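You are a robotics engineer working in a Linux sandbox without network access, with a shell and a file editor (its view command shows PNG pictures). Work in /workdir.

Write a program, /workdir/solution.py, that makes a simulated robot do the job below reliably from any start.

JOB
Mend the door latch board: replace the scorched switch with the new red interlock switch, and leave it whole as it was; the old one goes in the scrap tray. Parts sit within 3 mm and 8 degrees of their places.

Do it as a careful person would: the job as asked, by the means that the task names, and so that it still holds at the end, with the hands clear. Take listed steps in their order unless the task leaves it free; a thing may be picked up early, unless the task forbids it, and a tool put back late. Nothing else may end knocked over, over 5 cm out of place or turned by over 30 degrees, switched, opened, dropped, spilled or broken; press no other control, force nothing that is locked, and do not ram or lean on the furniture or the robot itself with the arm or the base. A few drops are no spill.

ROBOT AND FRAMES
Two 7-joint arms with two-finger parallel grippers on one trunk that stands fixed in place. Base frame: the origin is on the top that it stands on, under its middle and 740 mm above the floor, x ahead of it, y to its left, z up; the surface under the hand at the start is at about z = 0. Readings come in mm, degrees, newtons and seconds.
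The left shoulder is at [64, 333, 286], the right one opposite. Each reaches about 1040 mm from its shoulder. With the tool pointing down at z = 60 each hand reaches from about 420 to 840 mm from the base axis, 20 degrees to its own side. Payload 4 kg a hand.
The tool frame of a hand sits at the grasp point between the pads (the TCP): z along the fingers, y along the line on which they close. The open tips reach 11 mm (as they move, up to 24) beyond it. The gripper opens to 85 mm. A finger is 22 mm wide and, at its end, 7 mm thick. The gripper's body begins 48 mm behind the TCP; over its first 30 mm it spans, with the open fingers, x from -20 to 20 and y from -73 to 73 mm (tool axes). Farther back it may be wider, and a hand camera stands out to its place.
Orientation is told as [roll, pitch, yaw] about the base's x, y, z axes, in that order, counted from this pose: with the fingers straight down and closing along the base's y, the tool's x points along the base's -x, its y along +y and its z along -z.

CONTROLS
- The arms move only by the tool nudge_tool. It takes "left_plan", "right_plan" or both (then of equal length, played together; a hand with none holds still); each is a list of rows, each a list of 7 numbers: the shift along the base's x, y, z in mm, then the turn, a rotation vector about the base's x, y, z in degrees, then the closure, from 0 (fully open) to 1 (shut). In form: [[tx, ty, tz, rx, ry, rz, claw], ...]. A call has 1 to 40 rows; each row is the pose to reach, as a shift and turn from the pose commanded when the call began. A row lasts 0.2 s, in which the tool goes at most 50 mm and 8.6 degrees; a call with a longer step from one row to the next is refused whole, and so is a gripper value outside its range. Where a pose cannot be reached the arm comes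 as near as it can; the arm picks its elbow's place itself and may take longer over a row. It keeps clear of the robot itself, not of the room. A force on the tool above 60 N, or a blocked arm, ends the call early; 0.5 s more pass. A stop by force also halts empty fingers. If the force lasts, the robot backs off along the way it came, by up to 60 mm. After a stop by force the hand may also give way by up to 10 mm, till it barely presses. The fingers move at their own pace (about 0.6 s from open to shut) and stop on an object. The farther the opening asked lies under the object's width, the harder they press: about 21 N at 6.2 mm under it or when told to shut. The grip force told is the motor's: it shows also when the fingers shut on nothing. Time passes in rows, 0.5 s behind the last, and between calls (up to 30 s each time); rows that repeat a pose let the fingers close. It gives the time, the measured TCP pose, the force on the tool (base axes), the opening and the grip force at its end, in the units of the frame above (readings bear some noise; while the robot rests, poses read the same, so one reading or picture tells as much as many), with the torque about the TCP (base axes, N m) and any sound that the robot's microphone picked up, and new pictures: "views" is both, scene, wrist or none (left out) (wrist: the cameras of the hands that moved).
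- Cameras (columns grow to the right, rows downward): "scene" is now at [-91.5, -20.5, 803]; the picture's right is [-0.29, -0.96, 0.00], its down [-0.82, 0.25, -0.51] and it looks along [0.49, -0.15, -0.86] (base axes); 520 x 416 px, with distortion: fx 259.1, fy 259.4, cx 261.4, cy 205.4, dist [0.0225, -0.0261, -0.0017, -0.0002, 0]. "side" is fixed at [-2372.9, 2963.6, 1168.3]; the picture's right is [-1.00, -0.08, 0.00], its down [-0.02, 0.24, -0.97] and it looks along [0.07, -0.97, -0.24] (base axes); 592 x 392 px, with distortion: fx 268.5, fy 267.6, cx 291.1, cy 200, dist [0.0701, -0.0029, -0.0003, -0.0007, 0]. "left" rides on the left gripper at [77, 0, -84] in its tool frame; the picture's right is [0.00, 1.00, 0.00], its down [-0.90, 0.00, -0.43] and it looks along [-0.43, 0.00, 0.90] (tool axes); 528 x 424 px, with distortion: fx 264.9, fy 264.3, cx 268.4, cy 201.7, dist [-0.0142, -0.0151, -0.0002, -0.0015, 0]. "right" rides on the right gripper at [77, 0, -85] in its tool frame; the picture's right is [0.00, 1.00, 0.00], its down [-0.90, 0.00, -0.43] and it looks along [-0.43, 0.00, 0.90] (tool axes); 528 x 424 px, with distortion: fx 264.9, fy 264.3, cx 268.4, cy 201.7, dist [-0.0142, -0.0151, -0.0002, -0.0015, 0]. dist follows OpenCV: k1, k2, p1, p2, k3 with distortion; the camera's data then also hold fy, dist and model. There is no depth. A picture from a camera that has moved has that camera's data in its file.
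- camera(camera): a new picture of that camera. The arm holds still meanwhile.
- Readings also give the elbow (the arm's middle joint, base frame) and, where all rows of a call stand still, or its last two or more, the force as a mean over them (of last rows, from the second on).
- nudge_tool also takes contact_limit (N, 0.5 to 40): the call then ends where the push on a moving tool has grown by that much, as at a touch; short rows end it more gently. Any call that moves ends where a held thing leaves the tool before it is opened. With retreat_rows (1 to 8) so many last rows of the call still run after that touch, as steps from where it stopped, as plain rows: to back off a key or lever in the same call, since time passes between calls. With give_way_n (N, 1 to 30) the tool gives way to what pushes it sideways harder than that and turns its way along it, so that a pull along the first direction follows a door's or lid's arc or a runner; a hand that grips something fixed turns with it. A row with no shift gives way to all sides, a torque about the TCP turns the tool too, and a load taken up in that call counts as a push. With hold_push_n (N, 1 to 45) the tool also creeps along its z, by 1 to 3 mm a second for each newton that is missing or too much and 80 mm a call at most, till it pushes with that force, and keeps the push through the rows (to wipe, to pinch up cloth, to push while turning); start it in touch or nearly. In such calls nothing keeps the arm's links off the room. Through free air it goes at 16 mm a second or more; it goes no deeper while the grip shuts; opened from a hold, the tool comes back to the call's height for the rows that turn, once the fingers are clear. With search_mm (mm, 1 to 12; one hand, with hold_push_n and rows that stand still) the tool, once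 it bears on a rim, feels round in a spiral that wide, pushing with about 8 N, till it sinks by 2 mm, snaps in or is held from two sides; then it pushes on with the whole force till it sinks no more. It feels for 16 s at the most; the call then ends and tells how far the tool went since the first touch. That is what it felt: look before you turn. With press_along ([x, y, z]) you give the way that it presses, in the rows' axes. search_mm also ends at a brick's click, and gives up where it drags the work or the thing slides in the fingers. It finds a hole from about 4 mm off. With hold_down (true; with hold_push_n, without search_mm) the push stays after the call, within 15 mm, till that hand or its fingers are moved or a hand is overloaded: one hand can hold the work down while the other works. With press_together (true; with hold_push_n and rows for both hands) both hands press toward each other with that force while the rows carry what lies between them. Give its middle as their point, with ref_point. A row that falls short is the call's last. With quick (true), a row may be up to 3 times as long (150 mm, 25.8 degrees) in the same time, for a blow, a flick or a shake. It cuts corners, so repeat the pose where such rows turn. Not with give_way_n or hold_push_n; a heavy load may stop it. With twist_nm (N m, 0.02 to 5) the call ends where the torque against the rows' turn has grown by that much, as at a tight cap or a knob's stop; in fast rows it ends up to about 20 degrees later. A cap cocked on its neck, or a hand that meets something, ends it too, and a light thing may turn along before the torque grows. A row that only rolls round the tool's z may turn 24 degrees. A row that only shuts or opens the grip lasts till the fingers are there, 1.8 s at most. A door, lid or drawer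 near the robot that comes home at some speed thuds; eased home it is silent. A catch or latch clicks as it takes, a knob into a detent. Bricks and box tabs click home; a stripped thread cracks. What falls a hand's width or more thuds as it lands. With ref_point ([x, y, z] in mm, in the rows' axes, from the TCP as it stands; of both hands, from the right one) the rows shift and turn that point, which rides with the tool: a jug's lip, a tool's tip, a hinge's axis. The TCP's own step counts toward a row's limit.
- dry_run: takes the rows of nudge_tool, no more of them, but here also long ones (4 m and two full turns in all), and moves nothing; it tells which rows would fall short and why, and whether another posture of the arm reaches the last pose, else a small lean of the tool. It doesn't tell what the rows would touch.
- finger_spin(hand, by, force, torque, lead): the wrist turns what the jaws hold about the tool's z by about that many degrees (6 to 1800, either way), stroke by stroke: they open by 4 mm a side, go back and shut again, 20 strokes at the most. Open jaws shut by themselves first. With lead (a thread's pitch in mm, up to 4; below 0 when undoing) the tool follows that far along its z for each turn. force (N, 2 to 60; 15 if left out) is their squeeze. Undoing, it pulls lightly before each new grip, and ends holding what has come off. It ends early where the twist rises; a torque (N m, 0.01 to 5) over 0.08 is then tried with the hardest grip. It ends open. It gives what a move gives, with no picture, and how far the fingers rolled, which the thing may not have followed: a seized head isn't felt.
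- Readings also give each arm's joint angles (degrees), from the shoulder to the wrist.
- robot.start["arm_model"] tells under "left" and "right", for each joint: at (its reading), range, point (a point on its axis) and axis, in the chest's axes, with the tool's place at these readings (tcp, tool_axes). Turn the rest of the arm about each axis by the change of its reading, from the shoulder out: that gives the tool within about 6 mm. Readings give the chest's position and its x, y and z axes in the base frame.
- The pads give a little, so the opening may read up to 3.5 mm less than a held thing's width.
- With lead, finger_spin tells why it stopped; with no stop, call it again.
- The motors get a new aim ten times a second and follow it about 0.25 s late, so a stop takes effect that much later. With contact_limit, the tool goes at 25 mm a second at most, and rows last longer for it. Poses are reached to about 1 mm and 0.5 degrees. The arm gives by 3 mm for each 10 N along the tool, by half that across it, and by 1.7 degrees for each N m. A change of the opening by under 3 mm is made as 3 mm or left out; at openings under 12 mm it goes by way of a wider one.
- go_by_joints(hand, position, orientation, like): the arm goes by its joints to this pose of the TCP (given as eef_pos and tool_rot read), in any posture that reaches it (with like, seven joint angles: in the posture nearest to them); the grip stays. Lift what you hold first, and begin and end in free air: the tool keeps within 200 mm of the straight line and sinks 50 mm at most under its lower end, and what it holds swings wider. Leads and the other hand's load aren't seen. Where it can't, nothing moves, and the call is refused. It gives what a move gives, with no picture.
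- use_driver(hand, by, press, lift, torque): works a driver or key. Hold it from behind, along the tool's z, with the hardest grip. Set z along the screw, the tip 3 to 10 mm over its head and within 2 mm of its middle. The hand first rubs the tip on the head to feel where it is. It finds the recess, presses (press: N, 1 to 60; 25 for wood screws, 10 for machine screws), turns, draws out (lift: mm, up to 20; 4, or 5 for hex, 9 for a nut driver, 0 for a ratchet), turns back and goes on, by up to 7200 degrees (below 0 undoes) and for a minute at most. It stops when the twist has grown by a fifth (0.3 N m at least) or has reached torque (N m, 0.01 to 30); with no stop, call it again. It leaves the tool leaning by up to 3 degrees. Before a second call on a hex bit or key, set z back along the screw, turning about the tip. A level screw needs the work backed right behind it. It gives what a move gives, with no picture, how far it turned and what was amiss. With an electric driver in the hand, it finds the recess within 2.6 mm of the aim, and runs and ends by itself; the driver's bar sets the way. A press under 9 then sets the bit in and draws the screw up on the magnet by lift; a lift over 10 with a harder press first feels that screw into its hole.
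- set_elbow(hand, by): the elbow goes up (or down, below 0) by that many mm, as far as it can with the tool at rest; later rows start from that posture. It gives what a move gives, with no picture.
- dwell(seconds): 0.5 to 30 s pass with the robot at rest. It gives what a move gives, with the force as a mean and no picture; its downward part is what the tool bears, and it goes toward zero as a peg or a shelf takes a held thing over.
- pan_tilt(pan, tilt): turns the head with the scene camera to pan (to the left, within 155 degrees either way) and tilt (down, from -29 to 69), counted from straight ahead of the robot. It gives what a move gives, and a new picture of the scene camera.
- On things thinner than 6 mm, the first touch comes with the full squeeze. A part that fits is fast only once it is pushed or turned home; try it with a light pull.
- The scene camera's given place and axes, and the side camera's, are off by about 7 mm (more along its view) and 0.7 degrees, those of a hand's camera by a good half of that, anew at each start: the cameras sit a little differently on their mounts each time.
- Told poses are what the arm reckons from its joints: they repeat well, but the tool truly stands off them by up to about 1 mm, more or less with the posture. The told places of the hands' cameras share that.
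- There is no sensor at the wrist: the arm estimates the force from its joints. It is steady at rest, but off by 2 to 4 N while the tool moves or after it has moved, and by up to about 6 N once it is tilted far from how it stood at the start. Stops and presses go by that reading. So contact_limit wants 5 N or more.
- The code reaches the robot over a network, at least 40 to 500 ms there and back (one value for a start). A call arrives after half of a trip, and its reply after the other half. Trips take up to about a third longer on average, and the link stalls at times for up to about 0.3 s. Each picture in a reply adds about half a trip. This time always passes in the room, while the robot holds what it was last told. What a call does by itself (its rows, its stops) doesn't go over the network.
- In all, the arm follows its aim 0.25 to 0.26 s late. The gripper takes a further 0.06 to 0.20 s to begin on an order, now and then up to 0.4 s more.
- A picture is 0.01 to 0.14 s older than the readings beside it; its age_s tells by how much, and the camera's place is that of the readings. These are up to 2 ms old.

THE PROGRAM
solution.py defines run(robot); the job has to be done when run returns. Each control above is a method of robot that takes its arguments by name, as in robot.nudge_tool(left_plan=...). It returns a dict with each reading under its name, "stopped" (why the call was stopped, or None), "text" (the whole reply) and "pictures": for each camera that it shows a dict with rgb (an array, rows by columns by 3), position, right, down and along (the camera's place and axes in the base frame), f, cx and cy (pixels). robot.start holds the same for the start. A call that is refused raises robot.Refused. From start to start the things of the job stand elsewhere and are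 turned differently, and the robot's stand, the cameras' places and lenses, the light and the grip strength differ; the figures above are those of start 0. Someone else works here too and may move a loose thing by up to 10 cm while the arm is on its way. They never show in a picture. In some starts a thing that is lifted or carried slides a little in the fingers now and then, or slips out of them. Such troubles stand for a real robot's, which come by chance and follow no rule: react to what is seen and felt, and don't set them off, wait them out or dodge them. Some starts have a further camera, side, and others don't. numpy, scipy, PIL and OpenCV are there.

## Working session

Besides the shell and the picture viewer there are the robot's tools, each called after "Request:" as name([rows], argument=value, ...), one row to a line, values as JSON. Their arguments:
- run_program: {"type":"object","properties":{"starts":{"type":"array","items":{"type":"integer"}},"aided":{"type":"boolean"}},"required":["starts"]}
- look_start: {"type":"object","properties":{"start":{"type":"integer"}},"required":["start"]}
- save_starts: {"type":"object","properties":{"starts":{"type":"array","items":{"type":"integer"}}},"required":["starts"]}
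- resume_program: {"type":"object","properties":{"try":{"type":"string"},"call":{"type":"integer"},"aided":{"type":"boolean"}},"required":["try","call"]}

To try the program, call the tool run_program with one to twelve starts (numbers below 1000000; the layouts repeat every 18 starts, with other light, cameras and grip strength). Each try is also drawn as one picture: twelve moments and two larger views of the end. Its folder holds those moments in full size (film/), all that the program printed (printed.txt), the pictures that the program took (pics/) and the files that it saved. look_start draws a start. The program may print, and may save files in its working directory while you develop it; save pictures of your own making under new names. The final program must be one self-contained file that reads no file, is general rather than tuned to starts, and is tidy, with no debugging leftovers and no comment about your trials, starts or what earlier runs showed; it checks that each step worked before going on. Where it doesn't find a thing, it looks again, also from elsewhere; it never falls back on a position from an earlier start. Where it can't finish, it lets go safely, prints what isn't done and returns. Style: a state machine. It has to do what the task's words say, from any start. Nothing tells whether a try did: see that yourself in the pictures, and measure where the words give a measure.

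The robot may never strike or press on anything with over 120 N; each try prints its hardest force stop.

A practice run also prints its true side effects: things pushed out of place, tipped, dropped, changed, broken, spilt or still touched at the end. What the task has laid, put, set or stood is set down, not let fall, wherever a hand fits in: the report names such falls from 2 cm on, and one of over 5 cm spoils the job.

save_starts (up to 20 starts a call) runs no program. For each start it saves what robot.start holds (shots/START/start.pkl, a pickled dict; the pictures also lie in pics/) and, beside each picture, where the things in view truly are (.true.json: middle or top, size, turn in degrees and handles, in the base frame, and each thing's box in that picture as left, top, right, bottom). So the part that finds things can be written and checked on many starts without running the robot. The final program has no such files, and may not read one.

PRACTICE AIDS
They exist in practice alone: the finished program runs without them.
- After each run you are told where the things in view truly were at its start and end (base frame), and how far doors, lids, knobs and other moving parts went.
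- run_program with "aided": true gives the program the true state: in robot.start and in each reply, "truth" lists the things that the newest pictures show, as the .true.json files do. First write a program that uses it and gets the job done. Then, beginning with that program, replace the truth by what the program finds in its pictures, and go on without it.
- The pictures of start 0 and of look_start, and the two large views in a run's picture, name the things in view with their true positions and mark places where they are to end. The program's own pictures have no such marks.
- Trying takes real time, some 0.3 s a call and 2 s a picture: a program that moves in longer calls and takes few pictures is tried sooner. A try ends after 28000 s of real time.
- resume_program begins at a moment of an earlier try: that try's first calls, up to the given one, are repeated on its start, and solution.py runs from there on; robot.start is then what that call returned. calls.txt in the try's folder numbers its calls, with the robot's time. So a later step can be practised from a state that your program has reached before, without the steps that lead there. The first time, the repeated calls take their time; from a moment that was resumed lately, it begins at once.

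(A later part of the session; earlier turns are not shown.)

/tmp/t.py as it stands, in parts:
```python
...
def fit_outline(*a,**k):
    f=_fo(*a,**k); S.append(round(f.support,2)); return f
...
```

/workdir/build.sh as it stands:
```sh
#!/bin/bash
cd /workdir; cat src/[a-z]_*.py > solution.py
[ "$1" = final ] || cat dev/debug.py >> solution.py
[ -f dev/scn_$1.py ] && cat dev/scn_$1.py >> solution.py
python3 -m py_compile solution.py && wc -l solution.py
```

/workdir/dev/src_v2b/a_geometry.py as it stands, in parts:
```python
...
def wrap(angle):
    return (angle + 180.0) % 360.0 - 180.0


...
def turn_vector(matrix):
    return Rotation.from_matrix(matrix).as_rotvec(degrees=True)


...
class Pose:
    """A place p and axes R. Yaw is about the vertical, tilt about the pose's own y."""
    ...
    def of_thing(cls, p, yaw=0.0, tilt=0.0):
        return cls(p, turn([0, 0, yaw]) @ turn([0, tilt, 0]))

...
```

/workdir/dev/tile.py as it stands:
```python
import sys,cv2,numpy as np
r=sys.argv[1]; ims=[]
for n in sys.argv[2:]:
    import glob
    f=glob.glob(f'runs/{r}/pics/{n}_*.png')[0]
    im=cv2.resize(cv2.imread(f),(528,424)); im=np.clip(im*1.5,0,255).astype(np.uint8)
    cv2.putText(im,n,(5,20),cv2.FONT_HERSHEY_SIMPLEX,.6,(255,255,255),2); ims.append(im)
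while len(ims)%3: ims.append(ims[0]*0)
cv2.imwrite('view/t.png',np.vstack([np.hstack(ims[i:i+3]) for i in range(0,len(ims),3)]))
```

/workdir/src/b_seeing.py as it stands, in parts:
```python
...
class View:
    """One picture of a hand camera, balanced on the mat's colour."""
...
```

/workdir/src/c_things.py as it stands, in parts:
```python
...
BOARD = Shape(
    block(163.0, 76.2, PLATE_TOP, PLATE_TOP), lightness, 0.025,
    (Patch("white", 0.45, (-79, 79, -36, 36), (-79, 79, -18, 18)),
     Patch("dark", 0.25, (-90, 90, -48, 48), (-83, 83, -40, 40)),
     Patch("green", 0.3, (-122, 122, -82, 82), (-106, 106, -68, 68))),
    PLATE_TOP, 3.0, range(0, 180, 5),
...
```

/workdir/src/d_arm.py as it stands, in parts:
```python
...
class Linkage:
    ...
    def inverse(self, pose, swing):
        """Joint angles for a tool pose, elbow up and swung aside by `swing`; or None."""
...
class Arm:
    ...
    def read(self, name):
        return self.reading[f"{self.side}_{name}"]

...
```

Request:
run_program(starts=[116,117,118,119,120,121,122,123,124,125,126,127])

```text
start 116: the program ran to its end; ended at 343 s after 181 calls; force stops 0; side effects: none; picture: runs/062_start116/film.png
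truly, at the start (base frame, mm): latch board middle [230.0, -23.0, 24.0], turned -76.0 degrees; grey monitor switch middle [225.0, 16.0, 24.0], turned -76.0 degrees; red interlock switch middle [256.0, 206.0, 5.0], turned 81.0 degrees; blue sensing switch middle [243.0, -62.0, 24.0], turned -76.0 degrees; keeper bar middle [230.0, -23.0, 34.0], turned -76.0 degrees; retainer cap middle [214.0, 44.0, 47.0], turned -76.0 degrees; retainer cap middle [246.0, -89.0, 47.0], turned -76.0 degrees; scorched switch middle [234.0, -23.0, 24.0], turned -76.0 degrees; scrap top [287.0, -235.0, 4.0], turned -90.0 degrees; leaflet middle [523.0, 63.0, 133.0], turned -86.0 degrees; scrap tray middle [287.0, -235.0, 12.0], turned -90.0 degrees
truly, at the end (base frame, mm): latch board middle [230.0, -22.0, 24.0], turned -77.0 degrees; grey monitor switch middle [225.0, 16.0, 24.0], turned -77.0 degrees; red interlock switch middle [234.0, -23.0, 24.0], turned -77.0 degrees; blue sensing switch middle [243.0, -62.0, 24.0], turned -77.0 degrees; keeper bar middle [229.0, -23.0, 34.0], turned -76.0 degrees; retainer cap middle [214.0, 44.0, 47.0], turned -77.0 degrees; retainer cap middle [246.0, -89.0, 47.0], turned -77.0 degrees; scorched switch middle [290.0, -237.0, 9.0], turned -90.0 degrees; scrap top [287.0, -235.0, 4.0], turned -90.0 degrees; scrap tray middle [287.0, -235.0, 12.0], turned -90.0 degrees; leaflet middle [523.0, 63.0, 133.0], turned -86.0 degrees
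FIT_SWITCH: the hand is not over the red interlock switch
The latch board is mended.

start 117: the program ran to its end; ended at 297 s after 173 calls; force stops 0; side effects: none; picture: runs/062_start117/film.png
truly, at the start (base frame, mm): latch board middle [232.0, 191.0, 24.0], turned -52.0 degrees; grey monitor switch middle [212.0, 224.0, 24.0], turned -52.0 degrees; red interlock switch middle [65.0, 176.0, 5.0], turned -77.0 degrees; blue sensing switch middle [260.0, 160.0, 24.0], turned -52.0 degrees; keeper bar middle [232.0, 190.0, 34.0], turned -52.0 degrees; retainer cap middle [190.0, 244.0, 47.0], turned -52.0 degrees; retainer cap middle [273.0, 137.0, 47.0], turned -52.0 degrees; scorched switch middle [236.0, 192.0, 24.0], turned -52.0 degrees; scrap top [187.0, -35.0, 4.0], turned -90.0 degrees; leaflet middle [491.0, 239.0, 133.0], turned -94.0 degrees; scrap tray middle [187.0, -35.0, 12.0], turned -90.0 degrees
truly, at the end (base frame, mm): latch board middle [232.0, 190.0, 24.0], turned -52.0 degrees; grey monitor switch middle [212.0, 224.0, 24.0], turned -52.0 degrees; red interlock switch middle [236.0, 192.0, 24.0], turned -52.0 degrees; blue sensing switch middle [260.0, 160.0, 24.0], turned -52.0 degrees; keeper bar middle [232.0, 191.0, 34.0], turned -53.0 degrees; retainer cap middle [190.0, 244.0, 47.0], turned -55.0 degrees; retainer cap middle [273.0, 137.0, 47.0], turned -51.0 degrees; scorched switch middle [192.0, -33.0, 9.0], turned -61.0 degrees; leaflet middle [491.0, 239.0, 133.0], turned -94.0 degrees; scrap tray middle [187.0, -35.0, 12.0], turned -90.0 degrees
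The latch board is mended.

start 118: the program ran to its end; ended at 316 s after 170 calls; force stops 0; side effects: none; picture: runs/062_start118/film.png
truly, at the start (base frame, mm): latch board middle [176.0, 13.0, 24.0], turned -56.0 degrees; red interlock switch middle [286.0, 343.0, 5.0], turned 18.0 degrees; scrap top [287.0, -185.0, 4.0], turned -90.0 degrees; leaflet middle [497.0, 194.0, 133.0], turned -105.0 degrees; scrap tray middle [287.0, -185.0, 12.0], turned -90.0 degrees
truly, at the end (base frame, mm): latch board middle [176.0, 13.0, 24.0], turned -56.0 degrees; grey monitor switch middle [158.0, 47.0, 24.0], turned -56.0 degrees; red interlock switch middle [180.0, 14.0, 24.0], turned -56.0 degrees; blue sensing switch middle [202.0, -19.0, 24.0], turned -56.0 degrees; keeper bar middle [176.0, 13.0, 34.0], turned -56.0 degrees; retainer cap middle [138.0, 69.0, 47.0], turned -57.0 degrees; retainer cap middle [214.0, -43.0, 47.0], turned -56.0 degrees; scrap top [287.0, -185.0, 4.0], turned -90.0 degrees; scrap tray middle [287.0, -185.0, 12.0], turned -90.0 degrees; leaflet middle [497.0, 194.0, 133.0], turned -105.0 degrees
The latch board is mended.

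start 119: the program ran to its end; ended at 343 s after 187 calls; force stops 0; side effects: none; picture: runs/062_start119/film.png
truly, at the start (base frame, mm): latch board middle [280.0, 114.0, 24.0], turned -93.0 degrees; grey monitor switch middle [286.0, 152.0, 24.0], turned -93.0 degrees; red interlock switch middle [176.0, -156.0, 5.0], turned 117.0 degrees; blue sensing switch middle [283.0, 72.0, 24.0], turned -93.0 degrees; keeper bar middle [280.0, 114.0, 34.0], turned -93.0 degrees; retainer cap middle [284.0, 182.0, 47.0], turned -93.0 degrees; retainer cap middle [277.0, 46.0, 47.0], turned -93.0 degrees; scrap top [287.0, -235.0, 4.0], turned -90.0 degrees; leaflet middle [571.0, -21.0, 133.0], turned -93.0 degrees; scrap tray middle [287.0, -235.0, 12.0], turned -90.0 degrees
truly, at the end (base frame, mm): latch board middle [280.0, 114.0, 24.0], turned -93.0 degrees; grey monitor switch middle [286.0, 152.0, 24.0], turned -93.0 degrees; red interlock switch middle [284.0, 112.0, 24.0], turned -92.0 degrees; blue sensing switch middle [283.0, 72.0, 24.0], turned -93.0 degrees; keeper bar middle [280.0, 113.0, 34.0], turned -93.0 degrees; retainer cap middle [284.0, 181.0, 47.0], turned -93.0 degrees; retainer cap middle [277.0, 46.0, 47.0], turned -92.0 degrees; scorched switch middle [293.0, -238.0, 9.0], turned -90.0 degrees; scrap top [287.0, -235.0, 4.0], turned -90.0 degrees; leaflet middle [571.0, -21.0, 133.0], turned -93.0 degrees; scrap tray middle [287.0, -235.0, 12.0], turned -90.0 degrees
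The latch board is mended.

start 120: the program ran to its end; ended at 287 s after 171 calls; force stops 0; side effects: none; picture: runs/062_start120/film.png
truly, at the start (base frame, mm): latch board middle [185.0, 98.0, 24.0], turned -131.0 degrees; grey monitor switch middle [214.0, 124.0, 24.0], turned -131.0 degrees; red interlock switch middle [230.0, -58.0, 5.0], turned -152.0 degrees; blue sensing switch middle [161.0, 64.0, 24.0], turned -131.0 degrees; keeper bar middle [185.0, 98.0, 34.0], turned -131.0 degrees; retainer cap middle [230.0, 149.0, 47.0], turned -131.0 degrees; scorched switch middle [188.0, 94.0, 24.0], turned -131.0 degrees; scrap top [237.0, -185.0, 4.0], turned -90.0 degrees; leaflet middle [497.0, 130.0, 133.0], turned -87.0 degrees; scrap tray middle [237.0, -185.0, 12.0], turned -90.0 degrees
truly, at the end (base frame, mm): latch board middle [185.0, 98.0, 24.0], turned -131.0 degrees; grey monitor switch middle [214.0, 124.0, 24.0], turned -131.0 degrees; red interlock switch middle [188.0, 95.0, 24.0], turned -131.0 degrees; blue sensing switch middle [161.0, 64.0, 24.0], turned -131.0 degrees; keeper bar middle [186.0, 98.0, 34.0], turned -131.0 degrees; retainer cap middle [230.0, 149.0, 47.0], turned -132.0 degrees; retainer cap middle [140.0, 47.0, 47.0], turned -129.0 degrees; scrap top [237.0, -185.0, 4.0], turned -90.0 degrees; leaflet middle [497.0, 130.0, 133.0], turned -87.0 degrees; scrap tray middle [237.0, -185.0, 12.0], turned -90.0 degrees
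The latch board is mended.

start 121: the program ran to its end; ended at 289 s after 170 calls; force stops 0; side effects: none; picture: runs/062_start121/film.png
truly, at the start (base frame, mm): latch board middle [28.0, 164.0, 24.0], turned -49.0 degrees; red interlock switch middle [187.0, 351.0, 5.0], turned -26.0 degrees; keeper bar middle [28.0, 164.0, 34.0], turned -49.0 degrees; retainer cap middle [-17.0, 215.0, 47.0], turned -49.0 degrees; retainer cap middle [72.0, 112.0, 47.0], turned -49.0 degrees; scrap top [238.0, 36.0, 4.0], turned -23.0 degrees; leaflet middle [487.0, 220.0, 133.0], turned -97.0 degrees; scrap tray middle [238.0, 36.0, 12.0], turned -23.0 degrees
truly, at the end (base frame, mm): latch board middle [28.0, 164.0, 24.0], turned -49.0 degrees; grey monitor switch middle [6.0, 196.0, 24.0], turned -49.0 degrees; red interlock switch middle [32.0, 166.0, 24.0], turned -50.0 degrees; blue sensing switch middle [58.0, 135.0, 24.0], turned -49.0 degrees; keeper bar middle [27.0, 164.0, 34.0], turned -49.0 degrees; retainer cap middle [-17.0, 216.0, 47.0], turned -48.0 degrees; retainer cap middle [72.0, 112.0, 47.0], turned -48.0 degrees; scorched switch middle [242.0, 39.0, 9.0], turned -54.0 degrees; scrap top [238.0, 36.0, 4.0], turned -23.0 degrees; scrap tray middle [238.0, 36.0, 12.0], turned -23.0 degrees
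The latch board is mended.

start 122: the program ran to its end; ended at 342 s after 187 calls; force stops 0; side effects: none; picture: runs/062_start122/film.png
truly, at the start (base frame, mm): latch board middle [246.0, -21.0, 24.0], turned -92.0 degrees; grey monitor switch middle [251.0, 18.0, 24.0], turned -92.0 degrees; red interlock switch middle [166.0, 119.0, 5.0], turned 154.0 degrees; blue sensing switch middle [249.0, -62.0, 24.0], turned -92.0 degrees; keeper bar middle [246.0, -21.0, 34.0], turned -92.0 degrees; retainer cap middle [248.0, 47.0, 47.0], turned -92.0 degrees; retainer cap middle [243.0, -89.0, 47.0], turned -92.0 degrees; scorched switch middle [250.0, -22.0, 24.0], turned -92.0 degrees; scrap top [287.0, -235.0, 4.0], turned -90.0 degrees; leaflet middle [470.0, 78.0, 133.0], turned -80.0 degrees; scrap tray middle [287.0, -235.0, 12.0], turned -90.0 degrees
truly, at the end (base frame, mm): latch board middle [246.0, -21.0, 24.0], turned -92.0 degrees; grey monitor switch middle [251.0, 18.0, 24.0], turned -92.0 degrees; red interlock switch middle [250.0, -22.0, 24.0], turned -92.0 degrees; blue sensing switch middle [249.0, -62.0, 24.0], turned -92.0 degrees; keeper bar middle [246.0, -21.0, 34.0], turned -92.0 degrees; retainer cap middle [248.0, 47.0, 47.0], turned -92.0 degrees; retainer cap middle [244.0, -89.0, 47.0], turned -93.0 degrees; scorched switch middle [294.0, -238.0, 9.0], turned -90.0 degrees; scrap top [287.0, -235.0, 4.0], turned -90.0 degrees; scrap tray middle [287.0, -235.0, 12.0], turned -90.0 degrees; leaflet middle [470.0, 78.0, 133.0], turned -80.0 degrees
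The latch board is mended.

start 123: the program ran to its end; ended at 698 s after 350 calls; force stops 0; side effects: none; picture: runs/062_start123/film.png
truly, at the start (base frame, mm): latch board middle [227.0, -3.0, 24.0], turned -83.0 degrees; grey monitor switch middle [227.0, 36.0, 24.0], turned -83.0 degrees; red interlock switch middle [201.0, 232.0, 5.0], turned -25.0 degrees; blue sensing switch middle [236.0, -43.0, 24.0], turned -83.0 degrees; keeper bar middle [227.0, -3.0, 34.0], turned -83.0 degrees; retainer cap middle [220.0, 65.0, 47.0], turned -83.0 degrees; retainer cap middle [235.0, -70.0, 47.0], turned -83.0 degrees; scorched switch middle [232.0, -3.0, 24.0], turned -83.0 degrees; scrap top [237.0, -185.0, 4.0], turned -90.0 degrees; leaflet middle [486.0, -3.0, 133.0], turned -89.0 degrees; scrap tray middle [237.0, -185.0, 12.0], turned -90.0 degrees
truly, at the end (base frame, mm): latch board middle [220.0, 9.0, 24.0], turned -80.0 degrees; grey monitor switch middle [217.0, 48.0, 24.0], turned -80.0 degrees; red interlock switch middle [224.0, 8.0, 24.0], turned -80.0 degrees; blue sensing switch middle [231.0, -31.0, 24.0], turned -80.0 degrees; keeper bar middle [219.0, 9.0, 34.0], turned -80.0 degrees; retainer cap middle [208.0, 76.0, 47.0], turned -137.0 degrees; retainer cap middle [232.0, -58.0, 47.0], turned -80.0 degrees; scorched switch middle [240.0, -189.0, 9.0], turned -90.0 degrees; scrap top [237.0, -185.0, 4.0], turned -90.0 degrees; scrap tray middle [237.0, -185.0, 12.0], turned -90.0 degrees; leaflet middle [486.0, -3.0, 133.0], turned -89.0 degrees
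FIT_CAP: the retainer cap did not go on
FIT_CAP: the retainer cap did not go on
FIT_CAP: the retainer cap did not go on
FIT_CAP: the retainer cap did not go on
FIT_CAP: the retainer cap is not seen in its place
The latch board is mended.

start 124: the program ran to its end; ended at 304 s after 171 calls; force stops 0; side effects: none; picture: runs/062_start124/film.png
truly, at the start (base frame, mm): latch board middle [222.0, 47.0, 24.0], turned -16.0 degrees; grey monitor switch middle [186.0, 61.0, 24.0], turned -16.0 degrees; red interlock switch middle [218.0, 264.0, 5.0], turned 154.0 degrees; blue sensing switch middle [263.0, 39.0, 24.0], turned -16.0 degrees; keeper bar middle [222.0, 47.0, 34.0], turned -16.0 degrees; retainer cap middle [157.0, 65.0, 47.0], turned -16.0 degrees; retainer cap middle [288.0, 28.0, 47.0], turned -16.0 degrees; scorched switch middle [224.0, 50.0, 24.0], turned -16.0 degrees; scrap top [237.0, -185.0, 4.0], turned -90.0 degrees; leaflet middle [475.0, 138.0, 133.0], turned -79.0 degrees; scrap tray middle [237.0, -185.0, 12.0], turned -90.0 degrees
truly, at the end (base frame, mm): latch board middle [222.0, 47.0, 24.0], turned -16.0 degrees; grey monitor switch middle [186.0, 61.0, 24.0], turned -16.0 degrees; red interlock switch middle [225.0, 50.0, 24.0], turned -16.0 degrees; blue sensing switch middle [263.0, 39.0, 24.0], turned -16.0 degrees; keeper bar middle [223.0, 47.0, 34.0], turned -16.0 degrees; retainer cap middle [157.0, 65.0, 47.0], turned -16.0 degrees; retainer cap middle [288.0, 28.0, 47.0], turned -15.0 degrees; scorched switch middle [241.0, -178.0, 9.0], turned -30.0 degrees; scrap top [237.0, -185.0, 4.0], turned -90.0 degrees; leaflet middle [475.0, 138.0, 133.0], turned -79.0 degrees; scrap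 tray middle [237.0, -185.0, 12.0], turned -90.0 degrees
The latch board is mended.

start 125: the program ran to its end; ended at 293 s after 174 calls; force stops 0; side effects: none; picture: runs/062_start125/film.png
truly, at the start (base frame, mm): latch board middle [219.0, 16.0, 24.0], turned -68.0 degrees; red interlock switch middle [248.0, 183.0, 5.0], turned 78.0 degrees; keeper bar middle [219.0, 16.0, 34.0], turned -68.0 degrees; retainer cap middle [194.0, 79.0, 47.0], turned -68.0 degrees; retainer cap middle [245.0, -47.0, 47.0], turned -68.0 degrees; scrap top [237.0, -185.0, 4.0], turned -90.0 degrees; leaflet middle [516.0, -16.0, 133.0], turned -84.0 degrees; scrap tray middle [237.0, -185.0, 12.0], turned -90.0 degrees
truly, at the end (base frame, mm): latch board middle [219.0, 16.0, 24.0], turned -68.0 degrees; grey monitor switch middle [209.0, 53.0, 24.0], turned -68.0 degrees; red interlock switch middle [224.0, 16.0, 24.0], turned -68.0 degrees; blue sensing switch middle [239.0, -21.0, 24.0], turned -68.0 degrees; keeper bar middle [220.0, 15.0, 34.0], turned -68.0 degrees; retainer cap middle [194.0, 79.0, 47.0], turned -67.0 degrees; retainer cap middle [245.0, -47.0, 47.0], turned -68.0 degrees; scorched switch middle [243.0, -183.0, 9.0], turned -60.0 degrees; scrap top [237.0, -185.0, 4.0], turned -90.0 degrees; scrap tray middle [237.0, -185.0, 12.0], turned -90.0 degrees; leaflet middle [516.0, -16.0, 133.0], turned -84.0 degrees
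The latch board is mended.

start 126: the program ran to its end; ended at 350 s after 195 calls; force stops 0; side effects: none; picture: runs/062_start126/film.png
truly, at the start (base frame, mm): latch board middle [377.0, -217.0, 24.0], turned -24.0 degrees; grey monitor switch middle [344.0, -198.0, 24.0], turned -24.0 degrees; red interlock switch middle [213.0, -115.0, 5.0], turned -129.0 degrees; blue sensing switch middle [417.0, -230.0, 24.0], turned -24.0 degrees; keeper bar middle [377.0, -217.0, 34.0], turned -24.0 degrees; retainer cap middle [315.0, -190.0, 47.0], turned -24.0 degrees; retainer cap middle [439.0, -245.0, 47.0], turned -24.0 degrees; scorched switch middle [380.0, -214.0, 24.0], turned -24.0 degrees; scrap top [511.0, -387.0, 4.0], turned -45.0 degrees; leaflet middle [551.0, -71.0, 133.0], turned -40.0 degrees; scrap tray middle [511.0, -387.0, 12.0], turned -45.0 degrees
truly, at the end (base frame, mm): latch board middle [377.0, -217.0, 24.0], turned -24.0 degrees; grey monitor switch middle [344.0, -198.0, 24.0], turned -24.0 degrees; red interlock switch middle [380.0, -214.0, 24.0], turned -24.0 degrees; blue sensing switch middle [417.0, -230.0, 24.0], turned -24.0 degrees; keeper bar middle [378.0, -217.0, 34.0], turned -24.0 degrees; retainer cap middle [315.0, -190.0, 47.0], turned -24.0 degrees; retainer cap middle [439.0, -245.0, 47.0], turned -24.0 degrees; scorched switch middle [511.0, -385.0, 9.0], turned -15.0 degrees; scrap top [511.0, -387.0, 4.0], turned -45.0 degrees; leaflet middle [551.0, -71.0, 133.0], turned -40.0 degrees; scrap tray middle [511.0, -387.0, 12.0], turned -45.0 degrees
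The latch board is mended.

start 127: the program ran to its end; ended at 317 s after 171 calls; force stops 0; side effects: none; picture: runs/062_start127/film.png
truly, at the start (base frame, mm): latch board middle [227.0, 143.0, 24.0], turned -115.0 degrees; grey monitor switch middle [246.0, 176.0, 24.0], turned -115.0 degrees; red interlock switch middle [99.0, 27.0, 5.0], turned 154.0 degrees; blue sensing switch middle [213.0, 103.0, 24.0], turned -115.0 degrees; keeper bar middle [227.0, 143.0, 34.0], turned -115.0 degrees; retainer cap middle [255.0, 205.0, 47.0], turned -115.0 degrees; retainer cap middle [198.0, 81.0, 47.0], turned -115.0 degrees; scorched switch middle [230.0, 140.0, 24.0], turned -115.0 degrees; scrap top [187.0, -135.0, 4.0], turned -90.0 degrees; leaflet middle [428.0, 249.0, 133.0], turned -91.0 degrees; scrap tray middle [187.0, -135.0, 12.0], turned -90.0 degrees
truly, at the end (base frame, mm): latch board middle [227.0, 143.0, 24.0], turned -115.0 degrees; grey monitor switch middle [246.0, 176.0, 24.0], turned -115.0 degrees; red interlock switch middle [230.0, 140.0, 24.0], turned -115.0 degrees; blue sensing switch middle [213.0, 103.0, 24.0], turned -115.0 degrees; keeper bar middle [227.0, 143.0, 34.0], turned -114.0 degrees; retainer cap middle [255.0, 205.0, 47.0], turned -114.0 degrees; retainer cap middle [198.0, 81.0, 47.0], turned -116.0 degrees; scorched switch middle [194.0, -134.0, 9.0], turned -61.0 degrees; scrap top [187.0, -135.0, 4.0], turned -90.0 degrees; leaflet middle [428.0, 249.0, 133.0], turned -91.0 degrees; scrap tray middle [187.0, -135.0, 12.0], turned -90.0 degrees
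The latch board is mended.
```

```bash
cd /workdir && ls runs/062_start123/pics/*.png | sed 's/.*\///;s/.png//' | tr '\n' ' '; echo; awk '$1>135{printf "%s:%s:%s ", $1,$2,substr($4,1,3)}' runs/062_start123/calls.txt
```

```text
000_left 000_right 000_scene 000_side 008_left 011_left 013_left 016_left 019_left 021_left 025_left 028_left 032_left 034_left 042_left 048_left 052_left 054_left 061_left 067_left 071_left 073_left 080_left 086_left 089_left 092_left 098_left 104_left 113_right 115_right 117_right 120_right 123_right 125_right 132_right 134_right 140_right 143_right 145_right 153_right 155_right 161_right 164_right 166_right 173_right 175_right 181_right 187_right 190_right 192_right 199_right 201_right 209_right 214_right 217_right 220_right 226_right 228_right 235_right 240_right 243_right 246_right 253_right 255_right 262_right 267_right 276_left 278_left 284_left 286_left 297_left 301_left 304_left 306_left 309_left 311_left 314_left 316_left 323_left 328_left 331_left 333_left 335_left 339_left 342_left 344_left 350_left 352_left 360_left 363_left 365_left 371_left 373_left 381_left 383_left 385_left 389_left 
136:297.4:cam 137:300.1:nud 138:301.6:nud 139:301.8:cam 140:303.0:nud 141:303.2:cam 142:305.5:nud 143:307.4:nud 144:308.8:nud 145:310.9:nud 146:312.4:nud 147:312.6:cam 148:314.8:nud 149:315.0:cam 150:316.0:nud 151:317.6:nud 152:322.9:nud 153:324.1:nud 154:325.8:nud 155:325.9:cam 156:327.7:nud 157:331.6:nud 158:333.3:nud 159:335.4:nud 160:335.6:cam 161:337.6:nud 162:339.1:nud 163:339.3:cam 164:341.1:nud 165:341.3:cam 166:343.5:nud 167:345.3:nud 168:346.8:nud 169:348.9:nud 170:350.4:nud 171:350.5:cam 172:353.2:nud 173:353.4:cam 174:354.5:nud 175:357.0:nud 176:369.1:nud 177:370.4:nud 178:372.0:nud 179:373.0:go_ 180:373.2:cam 181:375.0:nud 182:379.5:nud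 183:381.2:nud 184:383.4:nud 185:383.6:cam 186:386.6:nud 187:388.1:nud 188:388.3:cam 189:390.0:nud 190:390.2:cam 191:392.4:nud 192:394.1:nud 193:395.6:nud 194:397.6:nud 195:399.3:nud 196:399.5:cam 197:401.7:nud 198:401.9:cam 199:402.9:nud 200:405.6:nud 201:417.1:nud 202:418.6:nud 203:420.8:nud 204:421.0:cam 205:422.8:nud 206:427.4:nud 207:429.1:nud 208:431.4:nud 209:431.5:cam 210:437.0:nud 211:438.5:nud 212:438.6:cam 213:440.0:nud 214:440.1:cam 215:442.4:nud 216:444.2:nud 217:445.6:nud 218:447.8:nud 219:449.7:nud 220:452.6:go_ 221:452.7:cam 222:455.0:nud 223:455.2:cam 224:456.3:nud 225:458.8:nud 226:469.3:nud 227:470.8:nud 228:472.2:nud 229:472.4:cam 230:474.1:nud 231:478.8:nud 232:480.4:nud 233:482.7:nud 234:482.9:cam 235:489.0:nud 236:491.6:go_ 237:494.4:go_ 238:497.2:go_ 239:499.9:go_ 240:502.9:nud 241:504.4:nud 242:504.5:cam 243:505.8:nud 244:505.9:cam 245:508.1:nud 246:509.8:nud 247:511.2:nud 248:513.3:nud 249:514.6:nud 250:514.8:cam 251:517.0:nud 252:517.2:cam 253:518.3:nud 254:520.9:nud 255:528.5:nud 256:532.6:nud 257:533.6:nud 258:539.3:nud 259:540.2:nud 260:541.9:nud 261:543.4:nud 262:543.5:cam 263:545.2:nud 264:549.3:nud 265:549.5:cam 266:551.5:nud 267:553.0:nud 268:553.1:cam 269:556.5:nud 270:556.7:cam 271:559.8:nud 272:562.5:go_ 273:562.6:cam 274:566.0:nud 275:566.3:cam 276:573.6:nud 277:575.5:nud 278:575.6:cam 279:576.7:nud 280:576.9:cam 281:579.1:nud 282:580.9:nud 283:582.4:nud 284:583.7:nud 285:586.1:nud 286:586.3:cam 287:588.8:nud 288:592.9:nud 289:594.5:nud 290:596.8:nud 291:597.0:cam 292:599.0:nud 293:602.3:nud 294:602.4:cam 295:605.9:nud 296:606.1:cam 297:608.7:nud 298:608.9:cam 299:612.2:nud 300:615.0:go_ 301:615.2:cam 302:618.7:nud 303:620.8:nud 304:621.0:cam 305:622.2:nud 306:622.4:cam 307:624.6:nud 308:626.5:nud 309:628.0:nud 310:630.1:nud 311:632.3:nud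 312:632.5:cam 313:635.0:nud 314:635.1:cam 315:636.2:nud 316:640.1:nud 317:644.1:nud 318:645.1:nud 319:646.8:nud 320:648.2:nud 321:648.4:cam 322:651.0:nud 323:652.5:nud 324:652.7:cam 325:654.3:nud 326:654.5:cam 327:656.7:nud 328:658.4:nud 329:659.9:nud 330:661.9:nud 331:663.4:nud 332:663.6:cam 333:665.9:nud 334:666.1:cam 335:667.2:nud 336:670.9:nud 337:675.0:nud 338:675.9:nud 339:677.6:nud 340:679.1:nud 341:679.3:cam 342:682.5:nud 343:682.7:cam 344:684.8:nud 345:685.0:cam 346:689.7:nud 347:693.8:nud 348:696.4:go_ 349:696.6:cam 350:697.8:nud 
```

```bash
cd /workdir && python3 dev/tile.py 062_start123 161 164 166 173 175 187 190 192 201 
```

```text
(no output)
```

View /workdir/view/t.png

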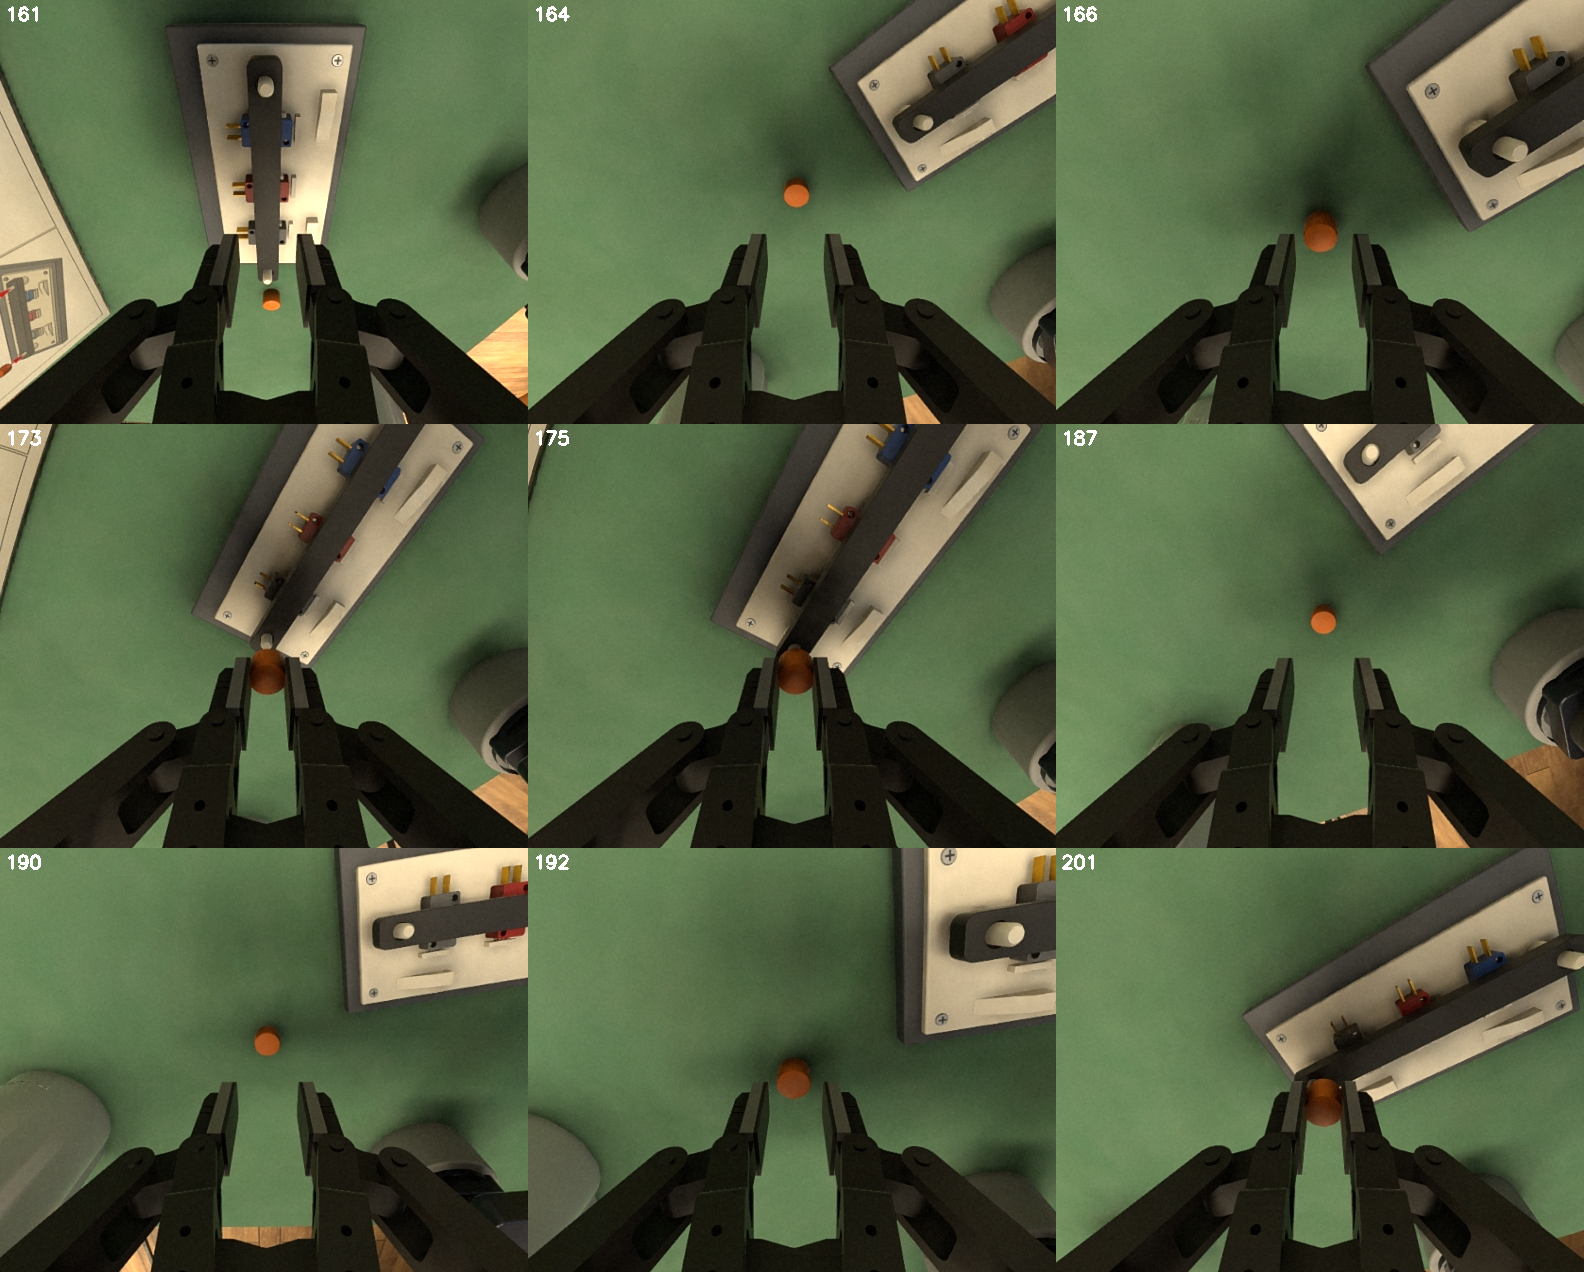

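```bash
cd /workdir && ./build.sh && python3 dev/tile.py 062_start123 228 255 286 297 304 306 316 323 352
```

```text
1936 solution.py
```

View /workdir/view/t.png

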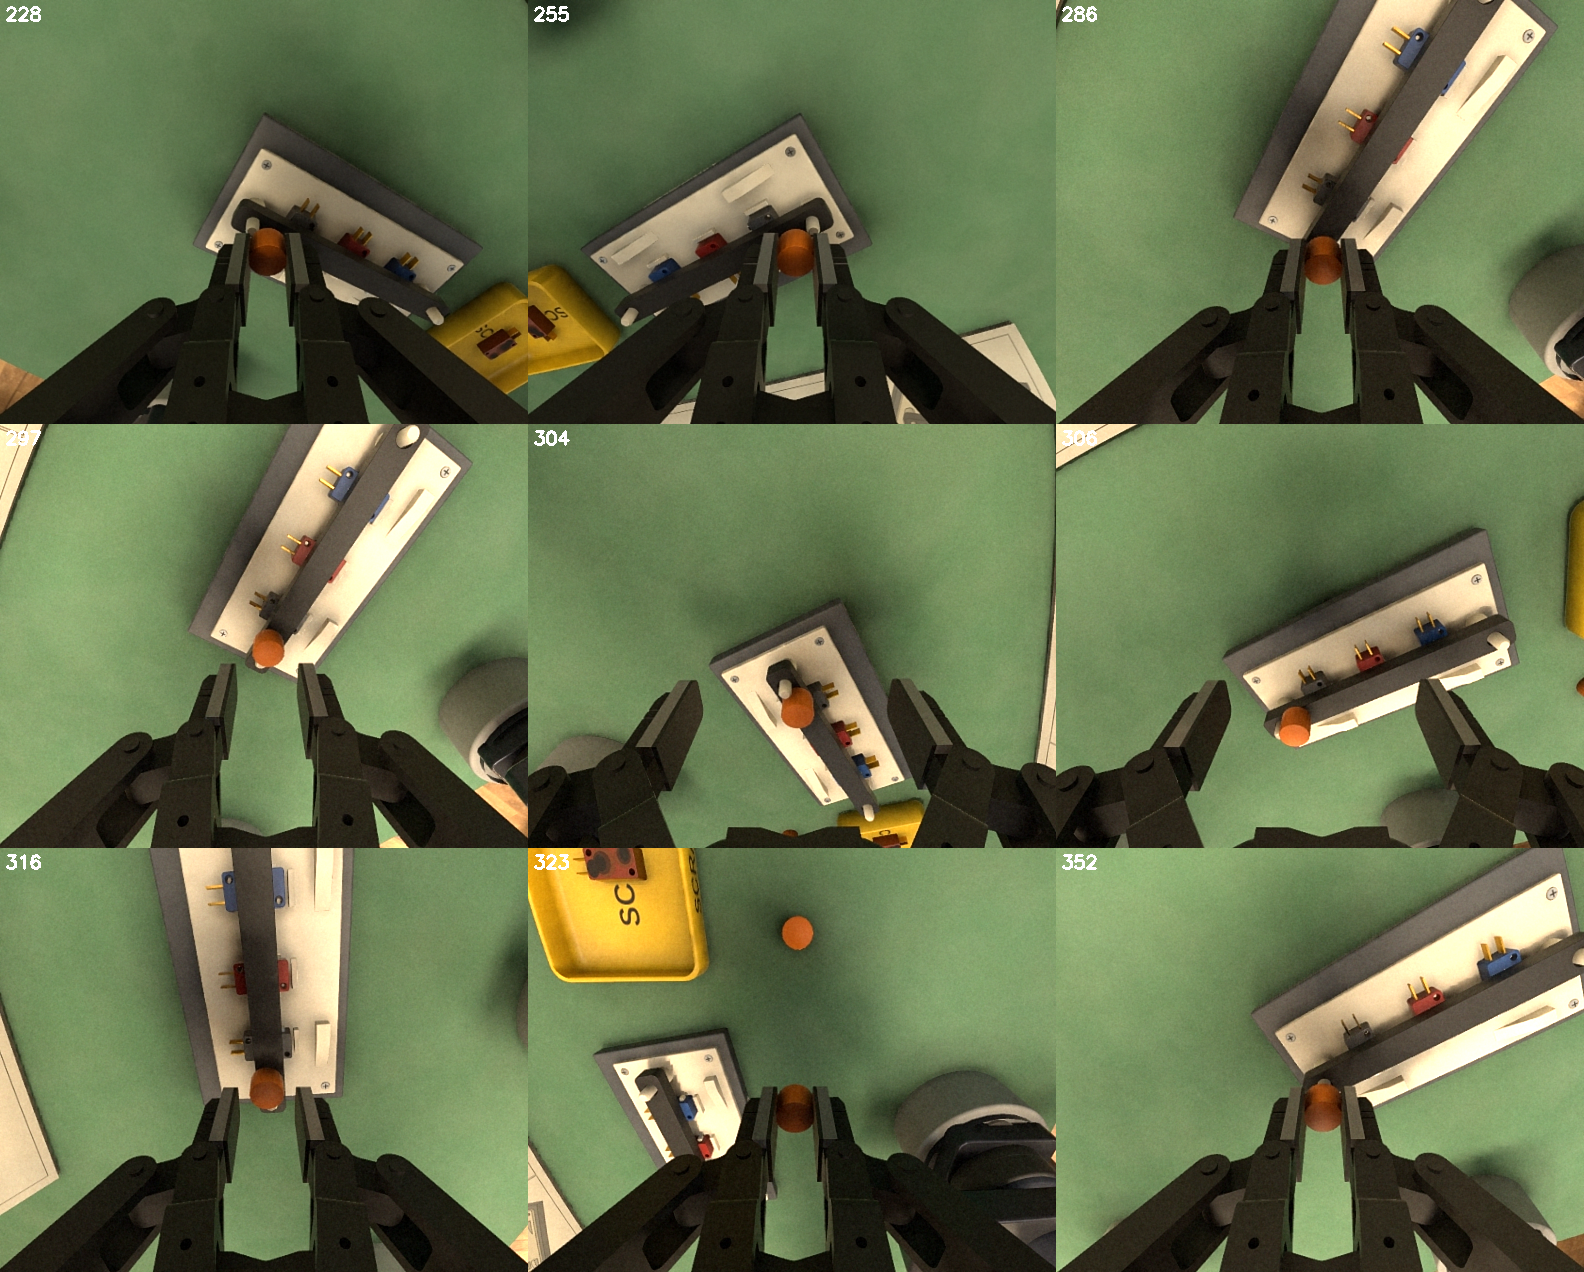

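Request:
run_program(starts=[123], aided=true)

```text
start 123: the program ran to its end; ended at 497 s after 238 calls; force stops 0; side effects: none; picture: runs/063_start123/film.png
truly, at the start (base frame, mm): latch board middle [227.0, -3.0, 24.0], turned -83.0 degrees; grey monitor switch middle [227.0, 36.0, 24.0], turned -83.0 degrees; red interlock switch middle [201.0, 232.0, 5.0], turned -25.0 degrees; blue sensing switch middle [236.0, -43.0, 24.0], turned -83.0 degrees; keeper bar middle [227.0, -3.0, 34.0], turned -83.0 degrees; retainer cap middle [220.0, 65.0, 47.0], turned -83.0 degrees; retainer cap middle [235.0, -70.0, 47.0], turned -83.0 degrees; scorched switch middle [232.0, -3.0, 24.0], turned -83.0 degrees; scrap top [237.0, -185.0, 4.0], turned -90.0 degrees; leaflet middle [486.0, -3.0, 133.0], turned -89.0 degrees; scrap tray middle [237.0, -185.0, 12.0], turned -90.0 degrees
truly, at the end (base frame, mm): latch board middle [227.0, -3.0, 24.0], turned -83.0 degrees; grey monitor switch middle [227.0, 36.0, 24.0], turned -83.0 degrees; red interlock switch middle [232.0, -4.0, 24.0], turned -84.0 degrees; blue sensing switch middle [236.0, -43.0, 24.0], turned -83.0 degrees; keeper bar middle [227.0, -3.0, 34.0], turned -84.0 degrees; retainer cap middle [220.0, 65.0, 47.0], turned -82.0 degrees; retainer cap middle [235.0, -70.0, 47.0], turned -85.0 degrees; scorched switch middle [239.0, -187.0, 9.0], turned -90.0 degrees; scrap top [237.0, -185.0, 4.0], turned -90.0 degrees; scrap tray middle [237.0, -185.0, 12.0], turned -90.0 degrees; leaflet middle [486.0, -3.0, 133.0], turned -89.0 degrees
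FIT_SWITCH: the red interlock switch slipped out of the fingers
FIT_BAR: the keeper bar slipped out of the fingers
The latch board is mended.
```

```bash
cd /workdir && cat > dev/rp.py <<'E'
import sys,json,glob,pickle,numpy as np,cv2
sys.path.insert(0,'/workdir')
src=''.join(open(f).read() for f in sorted(glob.glob('/workdir/src/[a-z]_*.py')))
exec(src)
np.set_printoptions(precision=2,suppress=True,linewidth=200)
def cam_of(p): return Pose(p['position'],Rotation.from_matrix(np.array([p['right'],p['down'],p['along']]).T).as_matrix())
def in_tool(devrun):
    out={}
    for f,l in zip(sorted(glob.glob(f'runs/{devrun}/v*.pkl')),[l for l in open(f'runs/{devrun}/log.txt') if ' look ' in l]):
        d=pickle.load(open(f,'rb')); out.setdefault(l.split()[2],Pose(*d['tool']).inverse()@cam_of(d['pic']))
    return out
def load(run,n,cams,opening,mount=Pose()):
    f=glob.glob(f'runs/{run}/pics/{n:03d}_*.png')[0]; p=json.load(open(f[:-3]+'json')); p['rgb']=cv2.imread(f)[...,::-1].copy()
    side=f.split('_')[-1][:-4]
    v=View(p,cam_of(p)@cams[side].inverse(),opening,mount); v.raw=p['rgb']; return v
def ps(p): return f"{p.p.round(2)} y{wrap(p.yaw):.1f}"
E
cat > dev/t21.py <<'E'
exec(open('dev/rp.py').read())
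run='062_start123'; cams=in_tool('063_start123')
def calib(ns,op):
    views=[load(run,n,cams,op) for n in ns]
    fit=fit_outline(views,BOARD,Pose.of_thing([222.5,-3.5,0],-83),(10,10,0,0,0,5),mount_spread=(4,4,7,.1,.1,.1),reaches=(20,12,6,3,2,2))
    print('calib',ps(fit.pose),fit.mount.p,turn_vector(fit.mount.R),fit.support); return fit
L=calib([19,21,25,28],85.3); R=calib([113,115,117,120],85.3)
pose=R.pose
for n,op in [(132,16),(134,16),(140,28),(153,16),(155,16),(161,28),(164,28),(166,28),(173,17.7),(175,17.7),(181,17.7),(187,28),(190,28),(192,28),(199,17.7),(201,17.7),(209,17.7),(214,28),(226,17.7),(228,17.7),(253,17.7),(255,17.7),(284,17.7),(286,17.7),(297,28),(314,28),(316,28),(350,17.7),(352,17.7)]:
    v=load(run,n,cams,op,(R if n<270 else L).mount)
    f=fit_outline([v],BOARD,pose,(5,5,0,0,0,4))
    best=max((fit_outline([v],BOARD,pose@Pose([dx,0,0]),(5,5,0,0,0,4)) for dx in (-16,-12,-8,-4,0,4,8)),key=lambda f:f.support)
    used=n not in(164,166,181,187,190,192,209,214)
    print(n,'tool',v.tool.p.round(1),'fit',ps(f.pose),round(f.support,2),'| best',ps(best.pose),round(best.support,2),'' if used else '(unused)')
    if used: pose=f.pose
E
python3 dev/t21.py
```

```text
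calib [222.61  -2.95   0.  ] y-83.3 [ 1.24 -3.16  0.31] [0.12 0.02 0.18] 0.9272030651340997
calib [222.62  -3.67   0.  ] y-83.3 [ 0.94 -0.34 -1.83] [ 0.04 -0.05 -0.06] 0.9872935196950444
132 tool [230.8  -4.5 100.1] fit [222.69  -3.81   0.  ] y-83.2 0.91 | best [222.69  -3.81   0.  ] y-83.2 0.91 
134 tool [231.   -4.1  56.3] fit [222.82  -3.79   0.  ] y-83.2 0.94 | best [222.82  -3.79   0.  ] y-83.2 0.94 
140 tool [230.6  -3.7 100.3] fit [222.69  -3.59   0.  ] y-83.2 0.96 | best [222.69  -3.59   0.  ] y-83.2 0.96 
153 tool [227.2  -8.6 100.3] fit [222.64  -4.35   0.  ] y-83.4 0.95 | best [222.64  -4.35   0.  ] y-83.4 0.95 
155 tool [227.2  -7.7  79.6] fit [222.9   -4.12   0.  ] y-83.4 0.87 | best [222.9   -4.12   0.  ] y-83.4 0.87 
161 tool [226.5  -7.7 100.4] fit [222.7   -4.27   0.  ] y-83.4 0.96 | best [222.7   -4.27   0.  ] y-83.4 0.96 
164 tool [204.  150.3 100.3] fit [222.96  -3.57   0.  ] y-83.3 1.0 | best [222.96  -3.57   0.  ] y-83.3 1.0 (unused)
166 tool [203.5 148.3  47.1] fit [222.88  -3.34   0.  ] y-83.2 0.89 | best [222.87  -3.33   0.  ] y-83.2 0.89 (unused)
173 tool [217.9  63.5 100. ] fit [222.47  -3.57   0.  ] y-83.3 0.96 | best [222.47  -3.57   0.  ] y-83.3 0.96 
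175 tool [216.   66.3  79.7] fit [222.81  -3.89   0.  ] y-83.3 0.94 | best [222.81  -3.9    0.  ] y-83.3 0.94 
181 tool [132.8 142.6  99.6] fit [220.55  -5.27   0.  ] y-81.7 0.29 | best [219.32   8.93   0.  ] y-80.3 0.58 (unused)
187 tool [133.4 142.5 100. ] fit [219.79  -5.31   0.  ] y-82.6 0.29 | best [219.53   9.01   0.  ] y-80.2 0.6 (unused)
190 tool [132.3 143.  100.1] fit [217.57  -3.05   0.  ] y-84.4 0.32 | best [218.79   8.65   0.  ] y-80.4 0.45 (unused)
192 tool [132.1 142.1  47.5] fit [217.69  -7.27   0.  ] y-84.2 0.29 | best [219.02   8.64   0.  ] y-80.2 0.63 (unused)
199 tool [218.6  63.1 100.6] fit [216.91   1.21   0.  ] y-80.2 0.65 | best [215.74   7.89   0.  ] y-80.2 0.86 
201 tool [208.9  68.6  79. ] fit [217.28  -1.45   0.  ] y-80.3 0.67 | best [215.64   7.75   0.  ] y-80.2 0.83 
209 tool [252.2 194.5 100.5] fit [217.21  -2.25   0.  ] y-80.1 0.69 | best [215.47   7.77   0.  ] y-80.1 0.96 (unused)
214 tool [252.3 194.8  99.7] fit [217.17  -1.8    0.  ] y-80.1 0.73 | best [215.5    8.18   0.  ] y-80.0 0.97 (unused)
226 tool [209.6  63.9  99.7] fit [217.42  -1.69   0.  ] y-80.0 0.51 | best [215.6    7.84   0.  ] y-80.0 0.86 
228 tool [209.1  65.   79.2] fit [217.72  -1.87   0.  ] y-80.1 0.56 | best [215.9    7.76   0.  ] y-80.1 0.86 
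253 tool [211.1  65.6 100. ] fit [216.97  -1.69   0.  ] y-80.2 0.5 | best [215.43   7.98   0.  ] y-80.2 0.87 
255 tool [210.7  65.5  79.5] fit [216.75  -1.54   0.  ] y-80.1 0.52 | best [215.25   8.27   0.  ] y-80.1 0.89 
284 tool [209.2  66.1 100.3] fit [216.74   0.11   0.  ] y-80.0 0.81 | best [215.27   8.44   0.  ] y-80.0 0.92 
286 tool [210.   67.4  78.9] fit [216.87   0.27   0.  ] y-80.0 0.83 | best [215.42   8.45   0.  ] y-80.0 0.94 
297 tool [211.8  65.2 100.3] fit [215.97   3.68   0.  ] y-80.0 0.83 | best [215.11   8.5    0.  ] y-80.0 0.93 
314 tool [211.9  63.3  99.6] fit [215.17   8.14   0.  ] y-80.0 0.95 | best [215.17   8.14   0.  ] y-80.0 0.95 
316 tool [211.9  62.9  85.4] fit [215.18   8.44   0.  ] y-80.0 0.93 | best [215.18   8.44   0.  ] y-80.0 0.93 
350 tool [208.7  70.8  99.6] fit [215.66   8.51   0.  ] y-80.1 0.85 | best [215.66   8.52   0.  ] y-80.1 0.86 
352 tool [208.5  76.6  79.4] fit [215.27   8.46   0.  ] y-80.0 0.83 | best [215.27   8.46   0.  ] y-80.0 0.83 
```

```bash
cd /workdir && cat > solution.py <<'E'
import re
def run(robot):
    s = robot.start
    print(s["right_eef_pos"], s["right_tool_rot"], "F", s["right_contact_force"], "o", s["right_opening"], s.get("stopped"))
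    print(s["text"][:700])
    r = robot.camera(camera="right")
    for t in r.get("truth", []):
        if t["name"] in ("latch board", "retainer cap", "keeper bar"): print(t["name"], t["centre"], t["yaw"], t["tilt"])
E
```

```text
(no output)
```

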